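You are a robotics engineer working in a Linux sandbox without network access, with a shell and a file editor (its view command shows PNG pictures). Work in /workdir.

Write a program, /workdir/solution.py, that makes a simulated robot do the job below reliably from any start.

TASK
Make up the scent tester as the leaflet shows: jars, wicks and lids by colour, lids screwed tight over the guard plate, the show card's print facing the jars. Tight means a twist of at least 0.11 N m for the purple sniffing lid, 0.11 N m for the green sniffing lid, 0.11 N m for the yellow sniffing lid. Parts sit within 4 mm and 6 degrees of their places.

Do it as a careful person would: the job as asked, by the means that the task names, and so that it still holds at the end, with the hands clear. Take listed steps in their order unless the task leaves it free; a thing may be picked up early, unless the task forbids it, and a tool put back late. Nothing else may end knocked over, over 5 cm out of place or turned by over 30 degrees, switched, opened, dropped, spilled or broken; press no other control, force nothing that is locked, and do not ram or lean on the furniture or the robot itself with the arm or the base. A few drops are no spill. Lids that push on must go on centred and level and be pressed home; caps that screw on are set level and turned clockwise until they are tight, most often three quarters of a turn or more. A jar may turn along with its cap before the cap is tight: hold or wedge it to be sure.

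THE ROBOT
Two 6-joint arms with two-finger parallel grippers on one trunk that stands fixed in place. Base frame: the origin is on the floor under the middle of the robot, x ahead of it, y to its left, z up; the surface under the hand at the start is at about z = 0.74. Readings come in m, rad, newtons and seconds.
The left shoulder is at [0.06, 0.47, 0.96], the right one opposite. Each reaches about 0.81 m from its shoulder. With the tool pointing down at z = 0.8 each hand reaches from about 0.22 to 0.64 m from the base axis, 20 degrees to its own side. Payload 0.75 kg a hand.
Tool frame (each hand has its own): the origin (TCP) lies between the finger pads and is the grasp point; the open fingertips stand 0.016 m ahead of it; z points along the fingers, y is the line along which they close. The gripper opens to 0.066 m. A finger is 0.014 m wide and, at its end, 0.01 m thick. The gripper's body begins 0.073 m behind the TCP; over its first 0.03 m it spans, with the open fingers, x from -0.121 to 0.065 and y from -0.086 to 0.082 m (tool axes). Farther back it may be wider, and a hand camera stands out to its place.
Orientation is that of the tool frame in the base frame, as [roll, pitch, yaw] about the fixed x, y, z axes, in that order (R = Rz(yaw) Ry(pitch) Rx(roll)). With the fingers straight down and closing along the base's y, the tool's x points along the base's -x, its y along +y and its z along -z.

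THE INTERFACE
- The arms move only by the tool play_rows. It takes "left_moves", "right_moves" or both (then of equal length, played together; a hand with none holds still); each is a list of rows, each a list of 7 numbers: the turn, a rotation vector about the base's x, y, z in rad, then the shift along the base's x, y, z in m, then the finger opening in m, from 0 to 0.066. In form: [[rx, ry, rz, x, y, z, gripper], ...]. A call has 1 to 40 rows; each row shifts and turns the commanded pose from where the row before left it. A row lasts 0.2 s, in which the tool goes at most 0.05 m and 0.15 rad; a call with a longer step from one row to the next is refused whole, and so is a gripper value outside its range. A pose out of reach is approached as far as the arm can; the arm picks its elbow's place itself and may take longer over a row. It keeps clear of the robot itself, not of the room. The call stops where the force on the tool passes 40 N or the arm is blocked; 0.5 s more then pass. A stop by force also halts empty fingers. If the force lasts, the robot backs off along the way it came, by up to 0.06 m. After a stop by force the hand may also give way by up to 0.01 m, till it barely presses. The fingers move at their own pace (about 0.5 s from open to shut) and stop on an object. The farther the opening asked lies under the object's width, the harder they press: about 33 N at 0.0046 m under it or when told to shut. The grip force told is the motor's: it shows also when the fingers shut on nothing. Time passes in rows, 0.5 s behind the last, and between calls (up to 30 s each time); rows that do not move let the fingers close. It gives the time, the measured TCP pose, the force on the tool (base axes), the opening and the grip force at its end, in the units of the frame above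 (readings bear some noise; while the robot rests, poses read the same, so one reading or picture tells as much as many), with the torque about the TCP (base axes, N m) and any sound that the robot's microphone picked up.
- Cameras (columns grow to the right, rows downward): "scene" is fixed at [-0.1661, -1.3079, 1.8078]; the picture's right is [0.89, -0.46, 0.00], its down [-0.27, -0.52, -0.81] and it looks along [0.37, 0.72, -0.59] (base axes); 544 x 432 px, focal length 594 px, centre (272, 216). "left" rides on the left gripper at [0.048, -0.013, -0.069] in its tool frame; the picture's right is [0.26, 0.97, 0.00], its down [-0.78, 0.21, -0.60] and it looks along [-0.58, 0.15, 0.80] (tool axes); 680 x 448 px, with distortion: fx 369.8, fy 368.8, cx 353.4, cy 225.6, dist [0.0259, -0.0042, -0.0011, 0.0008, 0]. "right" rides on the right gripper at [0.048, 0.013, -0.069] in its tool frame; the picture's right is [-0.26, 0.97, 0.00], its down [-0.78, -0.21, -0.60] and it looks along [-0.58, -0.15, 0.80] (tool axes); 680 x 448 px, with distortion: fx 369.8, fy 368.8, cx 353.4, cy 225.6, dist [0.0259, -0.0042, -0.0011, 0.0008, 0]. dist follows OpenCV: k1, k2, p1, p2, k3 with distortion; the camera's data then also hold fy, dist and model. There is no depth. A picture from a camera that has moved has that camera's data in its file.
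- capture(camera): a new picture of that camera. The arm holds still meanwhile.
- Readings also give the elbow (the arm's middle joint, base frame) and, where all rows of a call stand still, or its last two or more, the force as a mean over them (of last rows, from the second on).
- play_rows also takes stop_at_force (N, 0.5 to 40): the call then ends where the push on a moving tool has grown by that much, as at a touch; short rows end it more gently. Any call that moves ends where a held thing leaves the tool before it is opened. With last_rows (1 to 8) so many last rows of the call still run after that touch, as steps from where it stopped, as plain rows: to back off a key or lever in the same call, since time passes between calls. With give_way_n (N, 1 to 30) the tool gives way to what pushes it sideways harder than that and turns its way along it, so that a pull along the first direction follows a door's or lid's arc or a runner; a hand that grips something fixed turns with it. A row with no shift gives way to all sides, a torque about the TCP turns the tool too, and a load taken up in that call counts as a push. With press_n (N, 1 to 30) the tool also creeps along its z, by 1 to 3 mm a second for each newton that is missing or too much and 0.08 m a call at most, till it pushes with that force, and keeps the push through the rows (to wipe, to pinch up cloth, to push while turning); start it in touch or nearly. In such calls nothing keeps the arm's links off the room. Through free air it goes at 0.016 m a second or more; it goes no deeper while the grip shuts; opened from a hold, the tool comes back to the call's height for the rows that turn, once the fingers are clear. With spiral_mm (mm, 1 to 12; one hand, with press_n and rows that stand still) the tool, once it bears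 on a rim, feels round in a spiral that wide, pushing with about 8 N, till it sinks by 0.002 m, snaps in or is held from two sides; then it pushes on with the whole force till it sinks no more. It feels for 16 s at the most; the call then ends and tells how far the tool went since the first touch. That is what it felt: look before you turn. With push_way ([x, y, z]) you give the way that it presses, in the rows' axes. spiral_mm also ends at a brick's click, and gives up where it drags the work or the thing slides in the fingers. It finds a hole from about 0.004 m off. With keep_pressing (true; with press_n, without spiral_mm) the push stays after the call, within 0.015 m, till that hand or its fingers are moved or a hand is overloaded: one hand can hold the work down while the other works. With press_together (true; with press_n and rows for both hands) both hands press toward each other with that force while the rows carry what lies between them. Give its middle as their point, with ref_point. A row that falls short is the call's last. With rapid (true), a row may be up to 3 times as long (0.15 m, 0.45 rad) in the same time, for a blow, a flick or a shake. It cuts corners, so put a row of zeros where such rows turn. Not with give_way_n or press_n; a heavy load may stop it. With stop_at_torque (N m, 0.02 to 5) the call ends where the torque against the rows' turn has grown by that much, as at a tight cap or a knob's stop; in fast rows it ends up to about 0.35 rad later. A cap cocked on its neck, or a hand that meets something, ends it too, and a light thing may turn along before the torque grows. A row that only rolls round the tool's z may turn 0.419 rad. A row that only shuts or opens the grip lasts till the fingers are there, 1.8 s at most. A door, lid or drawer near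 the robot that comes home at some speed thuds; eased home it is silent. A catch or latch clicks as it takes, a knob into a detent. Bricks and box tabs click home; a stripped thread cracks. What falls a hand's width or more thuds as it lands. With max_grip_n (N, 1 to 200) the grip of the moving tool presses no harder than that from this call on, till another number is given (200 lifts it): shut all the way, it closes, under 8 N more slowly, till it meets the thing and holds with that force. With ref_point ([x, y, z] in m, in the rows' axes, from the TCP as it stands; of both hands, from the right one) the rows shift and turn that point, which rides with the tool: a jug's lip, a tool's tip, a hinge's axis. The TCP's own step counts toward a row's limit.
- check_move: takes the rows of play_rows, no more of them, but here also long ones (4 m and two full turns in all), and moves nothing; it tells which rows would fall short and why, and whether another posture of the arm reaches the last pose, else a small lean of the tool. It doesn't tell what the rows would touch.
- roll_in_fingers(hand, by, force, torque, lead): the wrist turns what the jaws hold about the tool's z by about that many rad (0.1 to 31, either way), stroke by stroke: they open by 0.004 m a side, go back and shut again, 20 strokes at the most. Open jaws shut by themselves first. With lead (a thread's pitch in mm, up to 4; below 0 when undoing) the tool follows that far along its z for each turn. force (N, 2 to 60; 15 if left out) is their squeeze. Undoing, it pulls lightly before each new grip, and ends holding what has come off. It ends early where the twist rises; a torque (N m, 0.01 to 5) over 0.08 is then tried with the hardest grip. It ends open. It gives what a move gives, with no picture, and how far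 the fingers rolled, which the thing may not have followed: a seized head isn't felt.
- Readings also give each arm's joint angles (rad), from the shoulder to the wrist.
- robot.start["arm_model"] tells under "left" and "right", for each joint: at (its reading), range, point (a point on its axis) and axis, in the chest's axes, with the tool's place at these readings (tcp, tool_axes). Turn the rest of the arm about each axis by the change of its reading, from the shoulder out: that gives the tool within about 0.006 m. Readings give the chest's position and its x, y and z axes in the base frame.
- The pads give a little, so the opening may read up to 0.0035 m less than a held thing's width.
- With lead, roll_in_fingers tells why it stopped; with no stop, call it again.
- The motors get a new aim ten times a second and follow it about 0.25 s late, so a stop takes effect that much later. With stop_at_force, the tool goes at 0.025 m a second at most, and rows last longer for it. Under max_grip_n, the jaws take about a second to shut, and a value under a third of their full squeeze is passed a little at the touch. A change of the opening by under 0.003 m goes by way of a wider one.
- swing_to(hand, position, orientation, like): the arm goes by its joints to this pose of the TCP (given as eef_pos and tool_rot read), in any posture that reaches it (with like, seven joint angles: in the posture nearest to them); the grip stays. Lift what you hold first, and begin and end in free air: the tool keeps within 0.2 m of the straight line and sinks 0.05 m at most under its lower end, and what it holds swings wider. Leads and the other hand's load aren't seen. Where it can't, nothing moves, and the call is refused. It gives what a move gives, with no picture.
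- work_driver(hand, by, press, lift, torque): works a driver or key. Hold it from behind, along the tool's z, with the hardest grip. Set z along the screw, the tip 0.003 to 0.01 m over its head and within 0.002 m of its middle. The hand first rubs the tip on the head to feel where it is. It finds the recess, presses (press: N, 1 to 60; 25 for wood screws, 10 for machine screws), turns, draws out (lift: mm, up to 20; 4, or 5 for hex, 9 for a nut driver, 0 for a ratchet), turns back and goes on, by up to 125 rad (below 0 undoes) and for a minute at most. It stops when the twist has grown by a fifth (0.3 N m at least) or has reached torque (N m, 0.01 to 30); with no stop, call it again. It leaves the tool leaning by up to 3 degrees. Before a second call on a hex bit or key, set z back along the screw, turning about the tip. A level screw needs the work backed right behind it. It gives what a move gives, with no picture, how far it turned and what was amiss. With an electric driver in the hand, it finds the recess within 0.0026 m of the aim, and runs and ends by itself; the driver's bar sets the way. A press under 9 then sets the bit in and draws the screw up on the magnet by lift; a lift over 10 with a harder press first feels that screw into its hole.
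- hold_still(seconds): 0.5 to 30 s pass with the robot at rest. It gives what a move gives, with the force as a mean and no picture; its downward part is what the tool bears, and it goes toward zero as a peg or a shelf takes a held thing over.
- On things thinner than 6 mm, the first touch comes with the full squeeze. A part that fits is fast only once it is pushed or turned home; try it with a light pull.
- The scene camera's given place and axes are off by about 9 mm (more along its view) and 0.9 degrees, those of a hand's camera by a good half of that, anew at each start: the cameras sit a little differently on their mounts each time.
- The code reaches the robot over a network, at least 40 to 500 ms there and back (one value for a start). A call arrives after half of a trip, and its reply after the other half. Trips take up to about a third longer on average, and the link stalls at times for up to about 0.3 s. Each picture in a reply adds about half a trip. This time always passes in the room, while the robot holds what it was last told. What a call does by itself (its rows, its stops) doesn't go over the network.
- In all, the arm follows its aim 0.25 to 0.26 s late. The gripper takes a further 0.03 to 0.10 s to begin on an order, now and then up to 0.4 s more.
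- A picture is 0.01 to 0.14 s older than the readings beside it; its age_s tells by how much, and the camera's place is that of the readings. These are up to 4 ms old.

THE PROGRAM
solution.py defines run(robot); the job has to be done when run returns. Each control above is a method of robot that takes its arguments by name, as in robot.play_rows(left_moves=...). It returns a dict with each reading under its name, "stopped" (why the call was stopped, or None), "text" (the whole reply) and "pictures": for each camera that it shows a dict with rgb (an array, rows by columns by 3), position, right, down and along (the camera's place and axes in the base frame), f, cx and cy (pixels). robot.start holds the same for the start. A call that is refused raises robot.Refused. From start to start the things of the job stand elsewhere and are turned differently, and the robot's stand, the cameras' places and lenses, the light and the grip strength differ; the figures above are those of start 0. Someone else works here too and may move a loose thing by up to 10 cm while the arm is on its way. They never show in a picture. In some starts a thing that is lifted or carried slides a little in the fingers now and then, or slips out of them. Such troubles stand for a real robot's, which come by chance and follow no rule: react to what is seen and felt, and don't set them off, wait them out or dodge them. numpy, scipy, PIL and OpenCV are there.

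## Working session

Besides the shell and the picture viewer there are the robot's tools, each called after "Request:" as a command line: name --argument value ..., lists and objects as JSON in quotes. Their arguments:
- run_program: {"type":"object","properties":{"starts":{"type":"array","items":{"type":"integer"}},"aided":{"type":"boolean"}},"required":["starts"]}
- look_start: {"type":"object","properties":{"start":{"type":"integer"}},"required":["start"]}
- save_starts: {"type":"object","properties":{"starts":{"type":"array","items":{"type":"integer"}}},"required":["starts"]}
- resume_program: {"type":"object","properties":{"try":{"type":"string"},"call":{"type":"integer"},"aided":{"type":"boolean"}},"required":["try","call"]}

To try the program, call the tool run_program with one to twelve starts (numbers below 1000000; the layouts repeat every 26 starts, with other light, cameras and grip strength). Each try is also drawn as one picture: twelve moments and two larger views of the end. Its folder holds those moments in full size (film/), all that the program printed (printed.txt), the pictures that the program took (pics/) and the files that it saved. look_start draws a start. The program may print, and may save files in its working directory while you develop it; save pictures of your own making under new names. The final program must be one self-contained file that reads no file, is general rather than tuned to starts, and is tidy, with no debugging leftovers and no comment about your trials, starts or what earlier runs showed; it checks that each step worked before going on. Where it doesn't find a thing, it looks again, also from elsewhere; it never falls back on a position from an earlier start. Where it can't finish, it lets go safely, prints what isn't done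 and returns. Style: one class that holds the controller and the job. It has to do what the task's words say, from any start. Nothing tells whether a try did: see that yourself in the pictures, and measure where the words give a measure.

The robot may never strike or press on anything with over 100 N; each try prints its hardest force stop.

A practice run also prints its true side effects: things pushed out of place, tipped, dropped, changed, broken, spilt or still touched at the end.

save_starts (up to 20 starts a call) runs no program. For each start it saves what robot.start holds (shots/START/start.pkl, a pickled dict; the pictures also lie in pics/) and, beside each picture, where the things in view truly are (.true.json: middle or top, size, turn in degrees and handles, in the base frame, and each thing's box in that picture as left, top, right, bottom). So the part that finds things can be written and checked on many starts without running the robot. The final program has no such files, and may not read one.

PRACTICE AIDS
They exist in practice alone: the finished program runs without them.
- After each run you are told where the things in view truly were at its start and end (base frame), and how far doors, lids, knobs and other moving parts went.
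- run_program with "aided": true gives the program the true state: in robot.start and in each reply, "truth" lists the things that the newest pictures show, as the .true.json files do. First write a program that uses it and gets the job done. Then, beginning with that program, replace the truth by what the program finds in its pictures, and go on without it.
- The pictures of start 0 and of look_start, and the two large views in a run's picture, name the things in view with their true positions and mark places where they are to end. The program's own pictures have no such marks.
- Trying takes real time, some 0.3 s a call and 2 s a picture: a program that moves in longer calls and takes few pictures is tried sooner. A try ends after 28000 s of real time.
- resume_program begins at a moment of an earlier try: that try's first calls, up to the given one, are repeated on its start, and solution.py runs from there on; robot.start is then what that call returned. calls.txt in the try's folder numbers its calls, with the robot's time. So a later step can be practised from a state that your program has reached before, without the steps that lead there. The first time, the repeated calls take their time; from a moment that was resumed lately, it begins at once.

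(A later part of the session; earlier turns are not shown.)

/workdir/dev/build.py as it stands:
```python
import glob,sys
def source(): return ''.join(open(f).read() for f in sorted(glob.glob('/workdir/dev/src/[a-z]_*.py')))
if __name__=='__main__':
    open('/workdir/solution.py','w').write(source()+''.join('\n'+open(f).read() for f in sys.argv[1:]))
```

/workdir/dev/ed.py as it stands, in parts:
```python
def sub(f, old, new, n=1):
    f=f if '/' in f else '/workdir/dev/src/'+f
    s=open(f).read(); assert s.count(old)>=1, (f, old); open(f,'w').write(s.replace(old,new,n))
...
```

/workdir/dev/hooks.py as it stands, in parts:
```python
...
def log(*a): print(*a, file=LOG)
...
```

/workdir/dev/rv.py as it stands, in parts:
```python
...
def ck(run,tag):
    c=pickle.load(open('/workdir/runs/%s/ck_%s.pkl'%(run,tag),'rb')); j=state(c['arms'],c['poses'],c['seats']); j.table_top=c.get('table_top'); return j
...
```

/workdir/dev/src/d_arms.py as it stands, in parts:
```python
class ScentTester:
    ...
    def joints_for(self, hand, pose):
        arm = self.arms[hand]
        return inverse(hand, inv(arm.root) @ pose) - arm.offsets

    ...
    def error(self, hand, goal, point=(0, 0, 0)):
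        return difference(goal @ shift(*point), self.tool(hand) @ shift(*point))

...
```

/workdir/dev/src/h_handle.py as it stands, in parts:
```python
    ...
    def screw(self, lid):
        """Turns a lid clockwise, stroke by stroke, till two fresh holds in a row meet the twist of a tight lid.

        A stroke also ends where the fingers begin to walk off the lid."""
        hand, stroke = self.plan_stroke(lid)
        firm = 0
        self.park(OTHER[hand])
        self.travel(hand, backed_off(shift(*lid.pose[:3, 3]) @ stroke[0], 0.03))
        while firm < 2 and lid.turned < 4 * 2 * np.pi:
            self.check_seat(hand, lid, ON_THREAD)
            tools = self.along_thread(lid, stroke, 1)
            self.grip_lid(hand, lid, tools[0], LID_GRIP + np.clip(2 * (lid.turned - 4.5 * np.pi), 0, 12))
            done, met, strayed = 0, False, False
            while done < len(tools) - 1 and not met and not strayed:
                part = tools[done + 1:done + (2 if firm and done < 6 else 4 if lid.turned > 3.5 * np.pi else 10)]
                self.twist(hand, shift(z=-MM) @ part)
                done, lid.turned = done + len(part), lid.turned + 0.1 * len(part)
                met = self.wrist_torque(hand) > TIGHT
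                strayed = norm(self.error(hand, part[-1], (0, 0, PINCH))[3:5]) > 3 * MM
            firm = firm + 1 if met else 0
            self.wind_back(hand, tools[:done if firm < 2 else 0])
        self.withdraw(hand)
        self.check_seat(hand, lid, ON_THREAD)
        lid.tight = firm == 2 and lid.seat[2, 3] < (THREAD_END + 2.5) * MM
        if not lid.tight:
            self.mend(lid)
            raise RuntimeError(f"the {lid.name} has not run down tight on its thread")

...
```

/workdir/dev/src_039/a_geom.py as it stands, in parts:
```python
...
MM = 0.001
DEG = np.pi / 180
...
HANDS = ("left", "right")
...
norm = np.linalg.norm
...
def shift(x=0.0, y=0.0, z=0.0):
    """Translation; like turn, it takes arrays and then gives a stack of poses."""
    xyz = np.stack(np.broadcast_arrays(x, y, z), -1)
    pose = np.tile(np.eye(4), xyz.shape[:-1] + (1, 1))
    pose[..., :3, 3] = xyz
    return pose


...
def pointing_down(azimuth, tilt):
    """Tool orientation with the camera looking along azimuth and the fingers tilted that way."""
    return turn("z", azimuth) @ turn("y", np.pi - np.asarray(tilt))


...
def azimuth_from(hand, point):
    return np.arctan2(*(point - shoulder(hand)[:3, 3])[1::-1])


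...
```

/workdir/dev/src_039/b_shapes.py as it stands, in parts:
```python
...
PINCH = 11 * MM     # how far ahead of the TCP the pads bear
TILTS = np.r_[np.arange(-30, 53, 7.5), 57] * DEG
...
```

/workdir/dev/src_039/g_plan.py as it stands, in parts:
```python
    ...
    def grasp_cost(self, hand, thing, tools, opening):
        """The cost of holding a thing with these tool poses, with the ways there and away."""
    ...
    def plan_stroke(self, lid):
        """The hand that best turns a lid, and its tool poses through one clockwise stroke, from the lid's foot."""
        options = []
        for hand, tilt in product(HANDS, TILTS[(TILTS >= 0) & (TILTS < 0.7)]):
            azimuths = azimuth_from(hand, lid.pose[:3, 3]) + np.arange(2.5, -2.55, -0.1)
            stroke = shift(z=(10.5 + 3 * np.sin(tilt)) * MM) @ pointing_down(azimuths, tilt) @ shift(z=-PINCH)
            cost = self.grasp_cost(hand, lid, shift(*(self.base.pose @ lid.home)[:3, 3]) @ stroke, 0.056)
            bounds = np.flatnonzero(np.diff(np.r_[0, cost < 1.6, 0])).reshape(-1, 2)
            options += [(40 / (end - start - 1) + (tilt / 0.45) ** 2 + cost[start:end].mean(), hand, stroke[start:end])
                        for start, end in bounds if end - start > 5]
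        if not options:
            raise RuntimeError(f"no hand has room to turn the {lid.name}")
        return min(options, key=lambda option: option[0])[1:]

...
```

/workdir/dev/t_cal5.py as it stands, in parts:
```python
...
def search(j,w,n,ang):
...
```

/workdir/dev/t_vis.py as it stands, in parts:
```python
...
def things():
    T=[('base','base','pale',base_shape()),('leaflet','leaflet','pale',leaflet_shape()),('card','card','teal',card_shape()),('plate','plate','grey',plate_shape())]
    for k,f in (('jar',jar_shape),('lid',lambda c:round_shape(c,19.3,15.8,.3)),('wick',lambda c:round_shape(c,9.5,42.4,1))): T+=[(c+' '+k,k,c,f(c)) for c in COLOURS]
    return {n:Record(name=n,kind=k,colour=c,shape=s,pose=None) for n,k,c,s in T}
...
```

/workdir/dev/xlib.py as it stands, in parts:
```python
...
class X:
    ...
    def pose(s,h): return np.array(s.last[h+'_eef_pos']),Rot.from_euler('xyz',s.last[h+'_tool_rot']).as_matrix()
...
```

```bash
cd /workdir/dev; cat rv.py; cat hooks.py; python3 t_el.py; ls /workdir/runs | tail -70 | tr '\n' ' '; grep -n "TILTS" src/*
```

```text
import build,pickle,glob,sys,time
exec(build.source().replace("normals[good]))","normals[good], index[good]))").replace("found, normals in traces","found, normals, _ in traces").replace("met=met, expected=expected)","met=met, expected=expected, miss=miss, traces=traces)"))
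np.set_printoptions(linewidth=200,formatter={'float':lambda v:'%6.2f'%v})
def st(v): return 'r[%5.1f %5.1f %5.1f] t[%6.1f %6.1f %6.1f]' % (*(v[:3] / DEG), *(v[3:] / MM))
THINGS=make_things()
def state(arms,poses,seats):
    j=ScentTester.__new__(ScentTester); j.things={n:Record(**vars(t)) for n,t in THINGS.items()}
    for n,t in j.things.items(): t.pose=poses.get(n); t.seat=seats.get(n)
    j.parts=[t for t in j.things.values() if t.grasps]; j.base=j.things['base']
    j.unsurveyed=False; j.calibrated=any(a.get("calibrated",poses.get("card") is not None) for a in arms.values()); j.arms={h:Record(**a) for h,a in arms.items()}
    for a in j.arms.values(): a.held=j.things[a.held] if a.held else None
    return j
def ck(run,tag):
    c=pickle.load(open('/workdir/runs/%s/ck_%s.pkl'%(run,tag),'rb')); j=state(c['arms'],c['poses'],c['seats']); j.table_top=c.get('table_top'); return j
def view(run,p):
    d=pickle.load(open('/workdir/runs/%s/v/%03d.pkl'%(run,p),'rb')); j=state(d['arms'],d['poses'],d['seats'])
    F=[f for f in sorted(glob.glob('/workdir/runs/%s/pics/*.png'%run),key=lambda f:int(f.split('/')[-1].split('_')[0])) if '/000_' not in f]
    N=len(glob.glob('/workdir/runs/%s/v/*.pkl'%run))
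    w=Record(hand=d['hand'],raw=cv2.imread(F[len(F)-N+p-1])[...,::-1].copy(),joints=d['joints'],distortion=d['distortion'],focal=d['focal'],centre=d['centre']); j.develop(w); return j,w
def draw(j,w,fits=(),z=2,names=()):
    im=cv2.resize((255*np.clip(w.rgb[...,::-1]/230,0,1)**.7).astype(np.uint8),None,fx=z,fy=z,interpolation=cv2.INTER_CUBIC)
    for c in cv2.findContours(cv2.resize((w.open>.5).astype(np.uint8),None,fx=z,fy=z),cv2.RETR_LIST,cv2.CHAIN_APPROX_NONE)[0]: cv2.polylines(im,[c],True,(255,200,0),1)
    dot=lambda u,c:cv2.circle(im,tuple(int(16*((a+.5)*z-.5)) for a in u),20,c,-1,cv2.LINE_AA,4)
    for t,f in list(fits)+[(j.things[n],None) for n in names]:
        P=t.pose if f is None else f.pose; i=j.visible_edges(t,P,w)[0]; ok=set()
        if f is not None and f.expected:
            k=0
            for tr in f.traces:
                if tr[0] is w: ok=set(tr[4][abs(f.miss[k:k+len(tr[4])])<1])
                k+=len(tr[4])
        for a,u in zip(i,pixels_of(w,P,t.shape.edges.point[i])): dot(u,(0,255,0) if a in ok else (0,0,255))
    return im
def auto(run,p,z=2,crop=None,extra=()):
    j,w=view(run,p); fits=[]; h=w.hand
    for a in j.arms.values():
        if a.held: fits.append((a.held,j.fit(a.held,[w],a.held.pose,IN_FINGERS*(1 if a is j.arms[h] else 2),j.tool(h if a is j.arms[h] else OTHER[h])@shift(z=PINCH))))
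    for n in ['base']+list(extra):
        if j.things[n].pose is not None: fits.append((j.things[n],j.fit(j.things[n],[w],j.things[n].pose,NEAR)))
    print(run,p,[(t.name,round(f.share,2),f.met) for t,f in fits]); im=draw(j,w,fits,z)
    return im if crop is None else im[crop[2]*z:crop[3]*z,crop[0]*z:crop[1]*z]
def sheet(ims,cols=2):
    ims=ims+[0*ims[0]]*(-len(ims)%cols); cv2.imwrite('/tmp/o.png',np.vstack([np.hstack(ims[i:i+cols]) for i in range(0,len(ims),cols)]))
import pickle, time, os, traceback
np.set_printoptions(linewidth=220, formatter={'float': lambda v: '%6.2f' % v})
LOG = open('log.txt', 'w', buffering=1)
def log(*a): print(*a, file=LOG)
class Counting:
    def __init__(s, robot): s.r = robot; s.start = robot.start; s.Refused = robot.Refused; s.n = 0; s.pics = 0; s.clock = 0; s.truth = {}; s.tr(robot.start)
    def tr(s, d):
        t = d.get('truth', []); t = t['things'] if isinstance(t, dict) else t
        for x in t: s.truth[x['name']] = x
    def __getattr__(s, k):
        def f(**kw):
            s.n += 1; d = getattr(s.r, k)(**kw); s.clock = d.get('clock', s.clock); s.tr(d)
            if k == 'capture': s.pics += 1
            if d.get('stopped'): log('   STOP', s.n, d['stopped'])
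            if 'sound' in d.get('text', '').lower() or 'heard' in d.get('text', '').lower(): log('   SOUND', s.n, [l for l in d['text'].split('\n') if 'sound' in l.lower() or 'heard' in l.lower()])
            return d
        return f
def st(v): return 'r[%5.1f %5.1f %5.1f] t[%6.1f %6.1f %6.1f]' % (*(v[:3] / DEG), *(v[3:] / MM))
def wrap(name, after):
    f = getattr(ScentTester, name, None)
    if f is None: return
    def g(self, *a, **k):
        pre = {n: t.pose for n, t in self.things.items()}
        try: r = f(self, *a, **k)
        except RuntimeError as e:
            if not getattr(e, 'seen', 0): log('!!', self.robot.n, 'p%d' % self.robot.pics, name, e, getattr(self, 'first', '')); e.seen = 1
            raise
        except Exception as e:
            if not getattr(e, 'seen', 0): log('!! Error', self.robot.n, traceback.format_exc()); e.seen = 1
            raise
        m = after(self, r, pre, *a, **k)
        if m: log('%4d p%-3d %6.1f %s %s' % (self.robot.n, self.robot.pics, self.robot.clock, name, m))
        return r
    setattr(ScentTester, name, g)
def _fit(s, r, pre, t, views, *a, **k):
    s.last = r; s.nfit = getattr(s, 'nfit', 0) + 1
    if s.nfit == 1: s.first = ''
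    if s.nfit <= 2: s.first += '[%s %.2f/%d]' % (t.name, r.share, r.expected)
def _look(s, r, pre, hand):
    s.view = r; s.nfit = 0
    os.makedirs('v', exist_ok=True)
    pickle.dump(dict(hand=hand, camera=r.camera, joints=r.joints, focal=r.focal, centre=r.centre, distortion=r.distortion, arms={h: {k: (v.name if k == 'held' and v else v) for k, v in vars(a).items()} for h, a in s.arms.items()}, poses=pre, seats={n: t.seat for n, t in s.things.items()}, n=s.robot.n), open('v/%03d.pkl' % s.robot.pics, 'wb'))
def lastfit(s): return 'share %.2f met %d n%d' % (s.last.share, s.last.met, s.nfit)
def fm(s, h): return 'F%s M%s' % (np.array(s.reply[h + '_force']), np.array(s.reply[h + '_moment']))
PLAYS = []
def _play(s, r, pre, h, aims, **k):
    a = s.arms[h]
    if len(aims): PLAYS.append((s.robot.n, h, aims[-1], a.joints, a.held.kind if a.held else None, a.bias))
def _follow(s, r, pre, h, W, pace=0.04, free=True, lift=1):
    PLAYS[-1] += (W[-1], free, len(W))
def _wt(s, r, pre, h):
    lid = [t for t in s.parts if t.kind == 'lid' and not t.tight][0]; p = apply(inv(s.base.pose @ lid.home), apply(s.tool(h), [(0, 0, PINCH)]))[0] / MM
    return '%.2f turned %.1f g %.0f p %s' % (r, lid.turned, s.reply[h + '_finger_force'], p.round(1))
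def tilt(T): return np.arcsin(-T[2, 0]) / DEG
wrap('fit', _fit); wrap('look', _look); wrap('play', _play); wrap('follow', _follow); wrap('wrist_torque', _wt)
wrap('see_base', lambda s, r, pre, h, w: '%s %s %s' % (h, bool(r), lastfit(s) if hasattr(s, 'last') else ''))
wrap('solve_calibration', lambda s, r, pre, x: str(r) if len(r) in (8, 16) or r.max() > 8 else '')
wrap('locate', lambda s, r, pre, t, *a: '%s %s %s' % (t.name, r, '' if t.pose is None else '%s %.0f up %.1f' % (t.pose[:3, 3] / MM, heading(t.pose) / DEG, t.pose[2, 2])))
wrap('sight', lambda s, r, pre, t, *a: '%s %s %s%s' % (t.name, lastfit(s), st(difference(t.pose, pre[t.name])), '' if t.seat is None else ' seat ' + st(as_step(inv(t.home) @ t.seat @ turn('z', -heading(t.seat))))))
wrap('measure_held', lambda s, r, pre, h, v: '%s %s %s' % (s.arms[h].held.name, lastfit(s), st(as_step(inv(s.tool(h) @ shift(z=PINCH)) @ s.arms[h].held.pose @ inv(pre[s.arms[h].held.name]) @ s.tool(h) @ shift(z=PINCH)))))
wrap('settle', lambda s, r, pre, h, g, p, *a, **k: st(s.error(h, g, p)))
wrap('slide', lambda s, r, pre, h, g, **k: '%s Fz %.0f' % (st(s.error(h, g)), s.reply[h + '_force'][2]))
wrap('travel', lambda s, r, pre, h, g: '%s %s q%s' % (h, st(s.error(h, g)), s.arms[h].joints))
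wrap('fingers', lambda s, r, pre, h, w, *a: '%.1f -> %.1f %.1fN' % (w / MM, s.arms[h].opening / MM, s.reply[h + '_finger_force']))
wrap('lower', lambda s, r, pre, h, home: '%s %s %.1f' % (s.arms[h].held.name, r, s.height_over(h, home) / MM))
wrap('plan', lambda s, r, pre, t: '======== %s %s cost %.1f %s ' % (t.name, r.hand, r.cost, 'direct' if r.stop is None else 'table' if r.taker is None else 'air') + ('held' if r.grasp is None else 'tilt %.0f w %.0f sq %s' % (tilt(t.grasps.held[r.grasp]), t.grasps.width[r.grasp] / MM, t.grasps.square[r.grasp])))
def _where(s, h, home):
    a = s.arms[h]; e = -s.error(h, home, a.grip[:3, 3])[3:] / MM; e[2] -= a.held.guide / MM; return '(%.1f %.1f %.1f)' % tuple(e)
_sink0, _jig0 = ScentTester.sink, ScentTester.jiggle
def _jig(s, h, home): s.trail.append(_where(s, h, home)); _jig0(s, h, home)
def _sink(s, h, home, height, limit):
    s.trail = []; r = _sink0(s, h, home, height, limit); t = s.arms[h].held
    log('%4d p%-3d %6.1f sink %s to %.0f %s n=%d %s' % (s.robot.n, s.robot.pics, s.robot.clock, t.name, (height - t.guide) / MM, r, len(s.trail), ' '.join(s.trail + [_where(s, h, home)]))); return r
ScentTester.sink, ScentTester.jiggle = _sink, _jig
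wrap('measure_lid', lambda s, r, pre, t, v: '%s %s seat %s' % (t.name, lastfit(s), st(as_step(inv(t.home) @ t.seat @ turn('z', -heading(t.seat))))))
wrap('mend', lambda s, r, pre, t: t.name); wrap('unscrew', lambda s, r, pre, t: t.name)
wrap('anchor', lambda s, r, pre, h: '%s %s %s' % (h, r, ((s.arms[h].aim + lags(s.arms[h].joints)[0] - s.arms[h].joints) * 1e3)))
wrap('plan_stroke', lambda s, r, pre, t: '======== %s %s n %d tilt %.0f' % (t.name, r[0], len(r[1]), tilt(r[1][0])))
def _adv(s, r, pre, part):
    pickle.dump(PLAYS, open('plays.pkl', 'wb')); pickle.dump(dump(s), open('ck_%04d.pkl' % s.robot.n, 'wb'))
    return 'CK %s done %s cpu %.0f' % (part.name, s.is_done(part), time.process_time())
wrap('advance', _adv); wrap('locate_fallen', lambda s, r, pre, t, *v: '%s %s %s' % (t.name, t.seat is not None and st(as_step(t.seat)), lastfit(s))); wrap('recover', lambda s, r, pre: 'ok'); wrap('calibrate', lambda s, r, pre: _adv(s, r, pre, s.parts[0]))
def dump(s): return dict(table_top=s.table_top, n=s.robot.n, pics=s.robot.pics, arms={h: {k: (v.name if k == 'held' and v else v) for k, v in vars(a).items()} for h, a in s.arms.items()}, poses={n: t.pose for n, t in s.things.items()}, seats={n: t.seat for n, t in s.things.items()}, extra={n: {k: v for k, v in vars(t).items() if k in ('turned', 'tight')} for n, t in s.things.items()})
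def save(s, tag):
    pickle.dump(dump(s), open('ck_%s.pkl' % tag.replace(' ', '_'), 'wb')); log('CHECKPOINT', tag, s.robot.n)
def load(robot, f):
    c = pickle.load(open('/workdir/runs/' + f, 'rb'))
    start = robot.start; robot.start = pickle.load(open('/workdir/shots/0/start.pkl', 'rb')); s = ScentTester(robot); robot.start = start
    for n, t in s.things.items():
        t.pose, t.seat = c['poses'].get(n), c['seats'].get(n); vars(t).update({k: v for k, v in c.get('extra', {}).get(n, {}).items() if k in ('turned', 'tight')})
    for h, a in c['arms'].items(): vars(s.arms[h]).update(a)
    for a in s.arms.values():
        a.held = s.things[a.held] if a.held else None
        if hasattr(a, 'sag'): a.aim = a.aim + a.sag
    s.unsurveyed = False; s.calibrated = True; s.table_top = c.get('table_top', s.table_top)
    robot.n = c['n']; s.play('left', [], rest=1); return s
def finish(s):
    s.run()
def guarded(robot, f):
    try: f()
    except Exception: log(traceback.format_exc()); print(traceback.format_exc()[-400:])
    pickle.dump(PLAYS, open('plays.pkl', 'wb')); print(robot.n, 'calls', robot.pics, 'pics', 'cpu %.0f' % time.process_time())
def run(robot):
    robot = Counting(robot); guarded(robot, ScentTester(robot).run)
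elbow 0.6-0.7 tilted 0 n 12 elbow dev sd 9.5 [10.0, 7.7, 7.5, 7.0, 6.7, 6.7, 6.1, 4.9, 4.3, 4.1, 3.9, 2.0]
elbow 0.6-0.7 tilted 1 n 39 elbow dev sd 11.1 [3.5, 3.1, 2.7, 2.7, 2.4, 2.3, 1.9, 1.4, 1.4, 1.1, 1.1, 0.9]
elbow 0.7-0.8 tilted 0 n 5 elbow dev sd 9.2 [3.0, 2.1, 2.1, 1.9, 1.7]
elbow 0.7-0.8 tilted 1 n 3 elbow dev sd 8.4 [0.8, 0.6, 0.4]
elbow 0.8-0.9 tilted 0 n 17 elbow dev sd 6.2 [3.9, 3.8, 3.7, 2.5, 2.3, 2.2, 2.1, 1.9, 1.8, 1.6, 1.0, 0.8]
elbow 0.9-1.0 tilted 0 n 13 elbow dev sd 6.6 [2.8, 2.7, 2.1, 1.9, 1.8, 1.3, 1.2, 1.1, 0.9, 0.8, 0.6, 0.5]
elbow 1.0-1.2 tilted 0 n 34 elbow dev sd 4.8 [2.3, 2.2, 1.9, 1.7, 1.6, 1.6, 1.4, 1.4, 1.4, 1.4, 1.4, 1.3]
elbow 1.2-1.5 tilted 0 n 26 elbow dev sd 4.4 [2.4, 1.6, 1.4, 1.3, 1.2, 1.2, 1.2, 1.1, 1.1, 0.9, 0.9, 0.9]
elbow 1.5-3.0 tilted 0 n 3 elbow dev sd 4.7 [1.1, 0.8, 0.5]
034_start151 034_start152 034_start154 034_start155 035_start208 035_start209 035_start210 035_start211 035_start212 035_start213 035_start216 035_start218 035_start219 035_start220 035_start225 035_start230 036_start240 036_start241 036_start243 036_start247 036_start248 036_start249 036_start250 036_start252 036_start253 036_start254 036_start255 036_start257 037_start261 037_start263 037_start264 037_start265 037_start266 037_start269 037_start271 037_start272 037_start274 037_start276 037_start277 037_start279 038_start274 038_start286 038_start288 038_start290 038_start294 038_start296 038_start299 038_start304 038_start306 038_start308 038_start309 038_start311 039_start1040 039_start1041 039_start1042 039_start1043 039_start1044 039_start1045 039_start1046 039_start1047 039_start1048 039_start1049 039_start1050 039_start1051 040_start1045 040_start1047 041_start1045 042_start1045 043_start1047 044_start1045 src/a_geom.py:132:CAMERA_TILTS = np.array([[0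] * 6] + [[np.cos(a), np.sin(a), 0, 0, 0, 0] for a in np.arange(6) * np.pi / 3]) * 5 * DEG
src/b_shapes.py:221:TILTS = np.r_[np.arange(-30, 53, 7.5), 57] * DEG
src/b_shapes.py:230:    copy, x, azimuth, tilt, skew = grid(range(form.symmetry), xs, azimuths, TILTS, skews)
src/f_calib.py:49:        for tilt in CAMERA_TILTS:
src/g_plan.py:214:        for hand, tilt in product(HANDS, TILTS[(TILTS >= 0) & (TILTS < 0.7)]):
```

```bash
cd /workdir/dev; cat > t_ps.py <<'EOF'
from rv import *
import re,os
def options(self, lid):
    out=[]
    for hand, tilt in product(HANDS, TILTS[(TILTS >= 0) & (TILTS < 0.7)]):
        azimuths = azimuth_from(hand, lid.pose[:3, 3]) + np.arange(2.5, -2.55, -0.1)
        stroke = shift(z=(10.5 + 3 * np.sin(tilt)) * MM) @ pointing_down(azimuths, tilt) @ shift(z=-PINCH)
        tools=shift(*(self.base.pose @ lid.home)[:3, 3]) @ stroke
        cost = self.grasp_cost(hand, lid, tools, 0.056)
        bounds = np.flatnonzero(np.diff(np.r_[0, cost < 1.6, 0])).reshape(-1, 2)
        el=self.joints_for(hand,tools)[:,2]
        out += [(40 / (end - start - 1) + (tilt / 0.45) ** 2 + cost[start:end].mean(), hand[0], round(tilt/DEG), end-start, el[start:end].min(), el[start:end].max())
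                    for start, end in bounds if end - start > 5]
    return sorted(out)
seen=set()
for d in sorted(glob.glob('/workdir/runs/03[5-8]_start*')+glob.glob('/workdir/runs/040_start*')):
    last=None
    for l in open(d+'/log.txt'):
        m=re.match(r' *(\d+) .* advance CK',l)
        if m: last=m[1]
        m=re.search(r'plan_stroke ======== (\w+ lid)',l)
        if m and last:
            j=ck(os.path.basename(d),'%04d'%int(last)); lid=j.things[m[1]]
            o=options(j,lid)
            if o[0][4]<0.92: print(os.path.basename(d),int(d.split('start')[1])%26,m[1][0],' | '.join('%.1f %s t%d n%d e%.2f-%.2f'%x for x in o[:4]))
EOF
python3 t_ps.py
```

```text
035_start208 0 p 2.7 r t7 n27 e0.66-0.89 | 2.9 r t15 n29 e0.66-1.12 | 3.3 r t22 n29 e0.69-1.30 | 3.9 r t30 n29 e0.71-1.46
035_start209 1 y 2.5 l t7 n31 e0.65-0.94 | 2.6 r t7 n30 e0.64-0.93 | 2.9 l t15 n30 e0.66-1.16 | 3.0 r t15 n26 e0.72-1.15
035_start210 2 g 2.6 l t7 n29 e0.68-0.94 | 2.9 l t15 n30 e0.65-1.16 | 4.1 r t22 n19 e0.69-1.03 | 4.2 l t22 n18 e0.75-1.34
035_start210 2 y 2.1 r t0 n50 e0.66-0.66 | 2.5 r t7 n33 e0.64-0.96 | 2.8 r t15 n31 e0.69-1.17 | 3.5 r t22 n25 e0.68-1.35
035_start211 3 y 4.0 r t15 n17 e0.68-0.89 | 4.1 r t22 n19 e0.81-1.11 | 4.8 r t30 n18 e0.95-1.29 | 6.0 l t22 n11 e0.67-0.96
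035_start212 4 g 2.5 r t7 n31 e0.63-0.93 | 2.9 r t15 n29 e0.72-1.15 | 4.1 r t22 n19 e0.74-1.33 | 4.3 l t22 n18 e0.63-1.00
035_start212 4 y 2.5 l t7 n31 e0.64-0.93 | 2.8 l t15 n30 e0.65-1.15 | 3.5 l t22 n25 e0.74-1.33 | 4.2 l t30 n25 e0.75-1.48
035_start213 5 p 4.1 r t22 n19 e0.67-1.02 | 4.5 r t30 n21 e0.72-1.21 | 4.9 r t15 n13 e0.62-0.76 | 5.3 r t38 n21 e0.83-1.36
035_start213 5 g 2.1 r t0 n51 e0.68-0.68 | 2.4 r t7 n33 e0.66-0.97 | 2.8 r t15 n31 e0.70-1.18 | 3.4 r t22 n26 e0.70-1.36
035_start216 8 p 2.9 l t7 n25 e0.65-0.86 | 3.0 l t15 n27 e0.69-1.10 | 3.1 r t15 n25 e0.66-1.04 | 3.4 l t22 n27 e0.75-1.29
035_start216 8 g 1.9 r t0 n51 e0.85-0.85 | 2.1 r t7 n43 e0.68-1.09 | 2.6 r t15 n37 e0.68-1.28 | 3.6 r t22 n24 e0.77-1.44
035_start218 10 y 3.2 l t15 n25 e0.64-1.03 | 3.4 r t15 n22 e0.66-1.03 | 3.5 r t7 n19 e0.64-0.78 | 3.7 l t7 n18 e0.63-0.77
035_start219 11 p 2.0 l t0 n51 e0.70-0.70 | 2.4 l t7 n33 e0.68-0.99 | 2.7 l t15 n31 e0.72-1.20 | 2.9 r t7 n25 e0.62-0.85
035_start219 11 g 1.8 r t0 n51 e0.91-0.91 | 2.0 r t7 n49 e0.69-1.14 | 2.5 r t15 n39 e0.70-1.32 | 3.5 r t22 n25 e0.76-1.48
035_start220 12 p 2.0 l t0 n51 e0.69-0.69 | 2.4 l t7 n33 e0.67-0.98 | 2.7 l t15 n31 e0.71-1.19 | 3.2 l t22 n31 e0.71-1.36
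035_start220 12 g 3.6 r t15 n20 e0.65-0.95 | 3.8 r t22 n21 e0.72-1.16 | 4.3 r t30 n22 e0.70-1.33 | 5.2 r t38 n22 e0.76-1.47
035_start220 12 y 1.9 r t0 n51 e0.87-0.87 | 2.1 r t7 n45 e0.68-1.11 | 2.8 r t15 n29 e0.71-1.29 | 3.4 r t22 n27 e0.70-1.45
035_start225 17 g 1.9 r t0 n51 e0.86-0.86 | 2.2 r t7 n42 e0.67-1.10 | 2.6 r t15 n36 e0.70-1.29 | 4.1 r t22 n19 e0.80-1.45
035_start225 17 y 4.5 r t15 n14 e0.67-0.92 | 4.7 r t22 n15 e0.68-1.14 | 5.5 r t30 n14 e0.79-1.31 | 6.9 r t38 n12 e0.73-1.44
036_start240 6 p 3.2 r t15 n23 e0.69-1.02 | 3.5 r t22 n25 e0.72-1.22 | 3.8 r t7 n17 e0.63-0.75 | 3.9 l t22 n21 e0.65-1.07
036_start241 7 p 2.5 r t7 n31 e0.65-0.94 | 2.8 r t15 n31 e0.66-1.16 | 3.2 r t22 n31 e0.65-1.33 | 3.9 r t30 n31 e0.63-1.48
036_start241 7 g 2.5 r t7 n31 e0.65-0.94 | 2.8 r t15 n31 e0.65-1.16 | 3.3 r t22 n31 e0.65-1.33 | 3.9 l t22 n21 e0.69-1.09
036_start243 9 p 2.0 r t0 n51 e0.71-0.71 | 2.4 r t7 n35 e0.66-0.99 | 2.7 r t15 n33 e0.67-1.20 | 3.2 r t22 n31 e0.73-1.37
036_start247 13 p 1.9 l t0 n51 e0.79-0.79 | 2.2 l t7 n39 e0.67-1.05 | 2.6 l t15 n35 e0.68-1.24 | 3.1 l t22 n33 e0.71-1.41
036_start247 13 g 3.1 r t7 n22 e0.63-0.83 | 3.2 r t15 n23 e0.71-1.07 | 3.6 r t22 n24 e0.71-1.26 | 4.3 r t30 n23 e0.75-1.42
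036_start248 14 y 1.9 r t0 n51 e0.82-0.82 | 2.2 r t7 n40 e0.67-1.07 | 2.6 r t15 n35 e0.71-1.26 | 4.0 r t22 n20 e0.74-1.43
036_start249 15 y 1.8 l t0 n51 e0.92-0.92 | 1.9 r t0 n51 e0.78-0.78 | 2.0 l t7 n49 e0.69-1.14 | 2.3 r t7 n39 e0.66-1.04
036_start250 16 p 3.1 r t15 n25 e0.70-1.07 | 3.2 r t7 n21 e0.65-0.81 | 3.4 r t22 n27 e0.69-1.26 | 4.0 r t30 n27 e0.74-1.42
036_start250 16 p 3.1 r t15 n25 e0.70-1.07 | 3.2 r t7 n21 e0.65-0.81 | 3.4 r t22 n27 e0.69-1.26 | 4.0 r t30 n27 e0.74-1.42
036_start250 16 g 1.9 r t0 n51 e0.85-0.85 | 2.1 r t7 n43 e0.68-1.10 | 2.6 r t15 n37 e0.68-1.29 | 3.1 r t22 n34 e0.68-1.45
036_start252 18 g 1.9 r t0 n51 e0.78-0.78 | 2.2 r t7 n39 e0.66-1.04 | 2.6 r t15 n35 e0.66-1.24 | 3.2 r t22 n33 e0.70-1.40
036_start252 18 y 3.5 r t15 n21 e0.66-0.95 | 3.8 r t22 n23 e0.73-1.17 | 4.4 l t22 n17 e0.71-0.99 | 4.5 l t30 n21 e0.67-1.18
036_start253 19 y 2.5 l t7 n31 e0.65-0.94 | 3.0 l t15 n27 e0.66-1.16 | 3.0 r t15 n27 e0.66-1.08 | 3.0 r t7 n23 e0.65-0.84
036_start254 20 p 3.3 r t15 n23 e0.68-1.01 | 3.5 r t22 n25 e0.71-1.21 | 3.8 r t7 n17 e0.62-0.74 | 3.9 l t22 n21 e0.64-1.06
036_start255 21 p 1.8 l t0 n51 e0.86-0.86 | 2.1 l t7 n44 e0.66-1.09 | 2.5 l t15 n37 e0.69-1.28 | 3.1 l t22 n35 e0.68-1.44
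036_start255 21 g 3.9 r t22 n21 e0.70-1.10 | 4.0 r t15 n17 e0.65-0.86 | 4.4 r t30 n22 e0.72-1.27 | 4.5 l t15 n14 e0.66-0.95
036_start255 21 y 1.9 r t0 n51 e0.83-0.83 | 2.2 r t7 n42 e0.66-1.08 | 2.6 r t15 n36 e0.67-1.27 | 3.3 r t22 n28 e0.76-1.43
036_start257 23 p 1.9 l t0 n51 e0.81-0.81 | 2.2 l t7 n41 e0.67-1.06 | 2.6 l t15 n35 e0.71-1.26 | 3.1 l t22 n33 e0.73-1.42
036_start257 23 g 1.8 r t0 n51 e0.89-0.89 | 2.1 r t7 n47 e0.68-1.12 | 2.7 r t15 n32 e0.67-1.30 | 3.3 r t22 n29 e0.73-1.46
037_start261 1 y 2.5 l t7 n31 e0.66-0.95 | 2.6 l t0 n36 e0.64-0.64 | 2.6 r t7 n29 e0.67-0.93 | 2.8 l t15 n31 e0.67-1.17
037_start263 3 y 4.0 r t15 n17 e0.68-0.89 | 4.1 r t22 n19 e0.81-1.11 | 4.8 r t30 n18 e0.95-1.29 | 6.0 l t22 n11 e0.66-0.96
037_start264 4 g 2.6 r t7 n29 e0.67-0.93 | 2.9 r t15 n29 e0.71-1.15 | 4.1 r t22 n19 e0.73-1.33 | 4.2 l t22 n19 e0.63-1.00
037_start264 4 y 2.5 l t7 n31 e0.65-0.94 | 2.8 l t15 n31 e0.65-1.16 | 3.5 l t22 n25 e0.75-1.33 | 4.2 l t30 n25 e0.76-1.48
037_start264 4 y 2.5 l t7 n31 e0.65-0.94 | 2.8 l t15 n31 e0.65-1.16 | 3.5 l t22 n25 e0.75-1.33 | 4.2 l t30 n25 e0.76-1.48
037_start265 5 p 4.1 r t22 n19 e0.66-1.01 | 4.5 r t30 n21 e0.71-1.20 | 5.2 r t15 n12 e0.61-0.75 | 5.3 r t38 n21 e0.82-1.35
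037_start265 5 g 2.1 r t0 n51 e0.67-0.67 | 2.5 r t7 n33 e0.65-0.97 | 3.0 r t15 n26 e0.70-1.18 | 3.5 r t22 n25 e0.69-1.35
037_start266 6 p 3.2 r t15 n23 e0.70-1.02 | 3.5 r t22 n25 e0.73-1.22 | 3.7 r t7 n17 e0.64-0.75 | 3.9 l t22 n21 e0.64-1.06
037_start269 9 p 2.0 r t0 n51 e0.70-0.70 | 2.4 r t7 n34 e0.64-0.99 | 2.7 r t15 n33 e0.65-1.20 | 3.2 r t22 n31 e0.72-1.37
037_start271 11 p 2.0 l t0 n51 e0.69-0.69 | 2.4 l t7 n33 e0.68-0.99 | 2.7 l t15 n31 e0.72-1.20 | 2.9 r t7 n25 e0.64-0.86
037_start272 12 p 2.1 l t0 n51 e0.68-0.68 | 2.4 l t7 n33 e0.66-0.98 | 2.7 l t15 n31 e0.71-1.19 | 3.2 l t22 n31 e0.70-1.36
037_start272 12 g 3.5 r t15 n20 e0.67-0.96 | 3.8 r t22 n22 e0.74-1.17 | 4.3 r t30 n22 e0.72-1.34 | 5.2 r t38 n22 e0.78-1.48
037_start272 12 y 1.8 r t0 n51 e0.89-0.89 | 2.1 r t7 n47 e0.68-1.12 | 2.5 r t15 n39 e0.67-1.31 | 3.4 r t22 n27 e0.74-1.47
037_start274 14 y 1.9 r t0 n51 e0.81-0.81 | 2.2 r t7 n40 e0.67-1.07 | 2.6 r t15 n35 e0.71-1.26 | 4.1 r t22 n19 e0.73-1.43
037_start276 16 p 3.1 r t15 n25 e0.69-1.06 | 3.2 r t7 n21 e0.64-0.81 | 3.4 r t22 n27 e0.69-1.26 | 4.0 r t30 n27 e0.74-1.42
037_start276 16 g 1.9 r t0 n51 e0.86-0.86 | 2.1 r t7 n43 e0.69-1.10 | 2.6 r t15 n37 e0.69-1.29 | 3.1 r t22 n34 e0.69-1.45
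037_start277 17 g 1.9 r t0 n51 e0.85-0.85 | 2.2 r t7 n41 e0.69-1.09 | 2.6 r t15 n36 e0.69-1.28 | 4.1 r t22 n19 e0.78-1.44
037_start277 17 y 4.5 r t15 n14 e0.65-0.90 | 4.7 r t22 n15 e0.65-1.12 | 5.5 r t30 n14 e0.77-1.29 | 7.2 r t38 n11 e0.85-1.43
037_start279 19 y 2.5 l t7 n31 e0.65-0.94 | 3.0 l t15 n27 e0.66-1.16 | 3.0 r t15 n27 e0.66-1.08 | 3.0 r t7 n23 e0.65-0.84
038_start274 14 y 1.9 r t0 n51 e0.81-0.81 | 2.2 r t7 n40 e0.66-1.06 | 2.6 r t15 n35 e0.70-1.26 | 4.0 r t22 n20 e0.73-1.42
038_start286 0 p 2.7 r t7 n27 e0.66-0.90 | 2.9 r t15 n29 e0.67-1.12 | 3.3 r t22 n29 e0.70-1.31 | 4.0 r t30 n28 e0.71-1.46
038_start288 2 g 2.6 l t7 n29 e0.67-0.94 | 2.9 l t15 n29 e0.72-1.16 | 4.1 r t22 n19 e0.69-1.03 | 4.2 l t22 n18 e0.74-1.34
038_start288 2 y 2.2 r t0 n50 e0.66-0.66 | 2.5 r t7 n31 e0.68-0.96 | 3.0 r t15 n26 e0.69-1.17 | 3.5 r t22 n25 e0.68-1.35
038_start290 4 g 2.6 r t7 n29 e0.67-0.93 | 2.9 r t15 n29 e0.71-1.15 | 4.1 r t22 n19 e0.74-1.33 | 4.2 l t22 n19 e0.63-1.00
038_start290 4 y 2.5 l t7 n31 e0.65-0.94 | 2.8 l t15 n31 e0.65-1.16 | 3.5 l t22 n25 e0.75-1.33 | 4.2 l t30 n25 e0.76-1.48
038_start294 8 p 2.9 l t7 n25 e0.65-0.86 | 3.0 l t15 n27 e0.69-1.10 | 3.1 r t15 n25 e0.66-1.04 | 3.4 r t7 n20 e0.61-0.78
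038_start294 8 g 1.9 r t0 n51 e0.85-0.85 | 2.1 r t7 n43 e0.69-1.09 | 2.6 r t15 n37 e0.69-1.28 | 3.6 r t22 n24 e0.78-1.44
038_start296 10 y 3.5 r t15 n20 e0.72-1.03 | 3.6 l t15 n20 e0.64-1.03 | 3.6 r t7 n18 e0.63-0.77 | 3.7 l t7 n18 e0.62-0.77
038_start299 13 p 1.9 l t0 n51 e0.81-0.81 | 2.2 l t7 n41 e0.66-1.06 | 2.6 l t15 n35 e0.70-1.26 | 3.1 l t22 n33 e0.73-1.42
038_start299 13 g 3.2 r t7 n21 e0.66-0.82 | 3.2 r t15 n23 e0.71-1.07 | 3.6 r t22 n24 e0.70-1.26 | 4.3 r t30 n23 e0.75-1.42
038_start304 18 g 1.9 r t0 n51 e0.79-0.79 | 2.2 r t7 n39 e0.67-1.04 | 2.6 r t15 n35 e0.68-1.24 | 3.2 r t22 n33 e0.71-1.41
038_start304 18 y 3.5 r t15 n21 e0.64-0.94 | 4.4 l t22 n17 e0.71-0.99 | 4.5 l t30 n21 e0.67-1.19 | 5.2 r t22 n13 e0.71-1.16
038_start306 20 p 3.3 r t15 n23 e0.68-1.01 | 3.5 r t22 n25 e0.72-1.22 | 3.8 r t7 n17 e0.62-0.74 | 3.9 l t22 n21 e0.65-1.06
038_start309 23 p 1.9 l t0 n51 e0.82-0.82 | 2.2 l t7 n41 e0.68-1.07 | 2.6 l t15 n35 e0.71-1.26 | 3.1 l t22 n33 e0.74-1.43
038_start309 23 g 1.8 r t0 n51 e0.89-0.89 | 2.1 r t7 n47 e0.69-1.12 | 2.7 r t15 n32 e0.68-1.31 | 3.3 r t22 n29 e0.74-1.46
040_start1045 5 p 4.1 r t22 n19 e0.65-1.01 | 4.5 r t30 n21 e0.71-1.20 | 5.3 r t15 n12 e0.60-0.75 | 5.3 r t38 n21 e0.82-1.35
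040_start1045 5 g 2.1 r t0 n51 e0.68-0.68 | 2.4 r t7 n33 e0.66-0.97 | 3.0 r t15 n27 e0.70-1.18 | 3.4 r t22 n26 e0.69-1.35
040_start1047 7 p 2.4 r t0 n40 e0.64-0.64 | 2.5 r t7 n31 e0.66-0.94 | 2.8 r t15 n31 e0.66-1.16 | 3.2 r t22 n31 e0.66-1.34
040_start1047 7 g 2.3 r t0 n46 e0.64-0.64 | 2.5 r t7 n31 e0.66-0.95 | 2.8 r t15 n31 e0.67-1.16 | 3.3 r t22 n31 e0.66-1.34
```

```bash
cd /workdir/dev; cp -r src src_044; python3 - <<'EOF'
from ed import sub
sub('src/g_plan.py','''        """The hand that best turns a lid, and its tool poses through one clockwise stroke, from the lid's foot."""
''','''        """The hand that best turns a lid, and its tool poses through one clockwise stroke, from the lid's foot.

        An arm that stays stretched doesn't keep its height, and would lift the jar."""
''')
sub('src/g_plan.py','''            cost = self.grasp_cost(hand, lid, shift(*(self.base.pose @ lid.home)[:3, 3]) @ stroke, 0.056)
            bounds = np.flatnonzero(np.diff(np.r_[0, cost < 1.6, 0])).reshape(-1, 2)
''','''            tools = shift(*(self.base.pose @ lid.home)[:3, 3]) @ stroke
            cost = self.grasp_cost(hand, lid, tools, 0.056)
            bounds = np.flatnonzero(np.diff(np.r_[0, cost < 1.6, 0])).reshape(-1, 2)
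            cost += 7 * (0.88 - self.joints_for(hand, tools)[:, 2]).clip(0)
''')
sub('src/h_handle.py','''                strayed = norm(self.error(hand, part[-1], (0, 0, PINCH))[3:5]) > 3 * MM
''','''                error = self.error(hand, part[-1], (0, 0, PINCH))
                strayed = norm(error[3:5]) > 3 * MM or error[5] < -4 * MM
''')
sub('src/h_handle.py','''A stroke also ends where the fingers begin to walk off the lid."""''','''A stroke also ends where the fingers begin to walk off the lid, or to lift it."""''')
EOF
cat ed.py; cat > t_ps2.py <<'EOF'
from rv import *
import re,os,collections
C=collections.Counter()
for d in sorted(glob.glob('/workdir/runs/03[5-8]_start*')+glob.glob('/workdir/runs/040_start*')):
    last=None
    for l in open(d+'/log.txt'):
        m=re.match(r' *(\d+) .* advance CK',l)
        if m: last=m[1]
        m=re.search(r'plan_stroke ======== (\w+ lid) (\w+) n (\d+) tilt (-?\d+)',l)
        if m and last:
            j=ck(os.path.basename(d),'%04d'%int(last)); lid=j.things[m[1]]
            h,s=j.plan_stroke(lid); el=j.joints_for(h,shift(*(j.base.pose@lid.home)[:3,3])@s)[:,2]
            t=round(np.arcsin(-s[0][2,0])/DEG)
            C[(abs(int(m[4])),t)]+=1
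            if t==0 and el.min()<0.92: print(d[-12:],h,len(s),el.min().round(2))
print(sorted(C.items()))
EOF
python3 t_ps2.py; python3 - <<'EOF'
import glob,re,numpy as np
z=[]
for d in glob.glob('/workdir/runs/03[5-8]_start*'):
    for l in open(d+'/log.txt'):
        l=re.sub(' +',' ',l)
        m=re.search(r'wrist_torque (\S+) turned (\S+) g (\d+) p \[ ?(\S+) (\S+) (\S+?)\]',l)
        if m: z.append((float(m[2]),float(m[6])))
z=np.array(z)
for a in range(0,20,2):
    s=z[(z[:,0]>=a)&(z[:,0]<a+2),1]
    if len(s): print(a,len(s),np.percentile(s,[1,10,50,90,99]).round(1))
EOF
grep -n "THREAD\|PINCH =" src/b_shapes.py src/c_pictures.py; grep -n '"lid"' -A3 src/b_shapes.py | head -40
```

```text
def sub(f, old, new, n=1):
    f=f if '/' in f else '/workdir/dev/src/'+f
    s=open(f).read(); assert s.count(old)>=1, (f, old); open(f,'w').write(s.replace(old,new,n))
def between(f, a, b, new):
    f=f if '/' in f else '/workdir/dev/src/'+f
    s=open(f).read(); i=s.index(a); j=s.index(b,i) if b else len(s); open(f,'w').write(s[:i]+new+s[j:])
035_start216 right 51 0.85
035_start219 right 51 0.91
035_start220 right 51 0.87
035_start225 right 51 0.86
036_start248 right 51 0.82
036_start249 left 51 0.92
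036_start250 right 51 0.85
036_start255 left 51 0.86
036_start255 right 51 0.83
036_start257 left 51 0.81
036_start257 right 51 0.89
037_start272 right 51 0.89
037_start274 right 51 0.81
037_start276 right 51 0.86
037_start277 right 51 0.85
038_start274 right 51 0.81
038_start294 right 51 0.85
038_start299 left 51 0.81
038_start309 left 51 0.82
038_start309 right 51 0.89
[((0, 0), 94), ((0, 7), 16), ((7, 7), 15), ((7, 15), 6), ((15, 15), 14), ((15, 23), 3), ((23, 23), 4)]
0 218 [12.  13.7 15.5 17.1 19.2]
2 321 [10.8 13.1 14.7 16.3 19.6]
4 413 [10.4 12.3 13.9 15.5 18.1]
6 323 [ 9.6 11.1 12.4 14.8 17. ]
8 321 [ 7.7  9.8 11.5 13.5 15.2]
10 580 [ 7.2  9.3 10.7 12.5 15.1]
12 911 [ 6.9  8.5  9.9 11.9 13.9]
14 87 [ 7.8  8.8 10.9 12.3 14.6]
16 18 [ 9.4  9.8 12.  14.4 15.2]
18 2 [11.5 11.5 11.6 11.6 11.6]
src/b_shapes.py:11:THREAD_START, THREAD_END, THREAD_PITCH = 66.7, 61, 2.8
src/b_shapes.py:220:PINCH = 11 * MM     # how far ahead of the TCP the pads bear
src/b_shapes.py:305:                          (x, POCKET_Y, THREAD_END), RIM + 1, THREAD_START) for colour, x in POCKET_X.items()]
src/c_pictures.py:22:ON_THREAD = np.array([0.03, 0.03, 0.01, 0.0005, 0.0005, 0.003])
```

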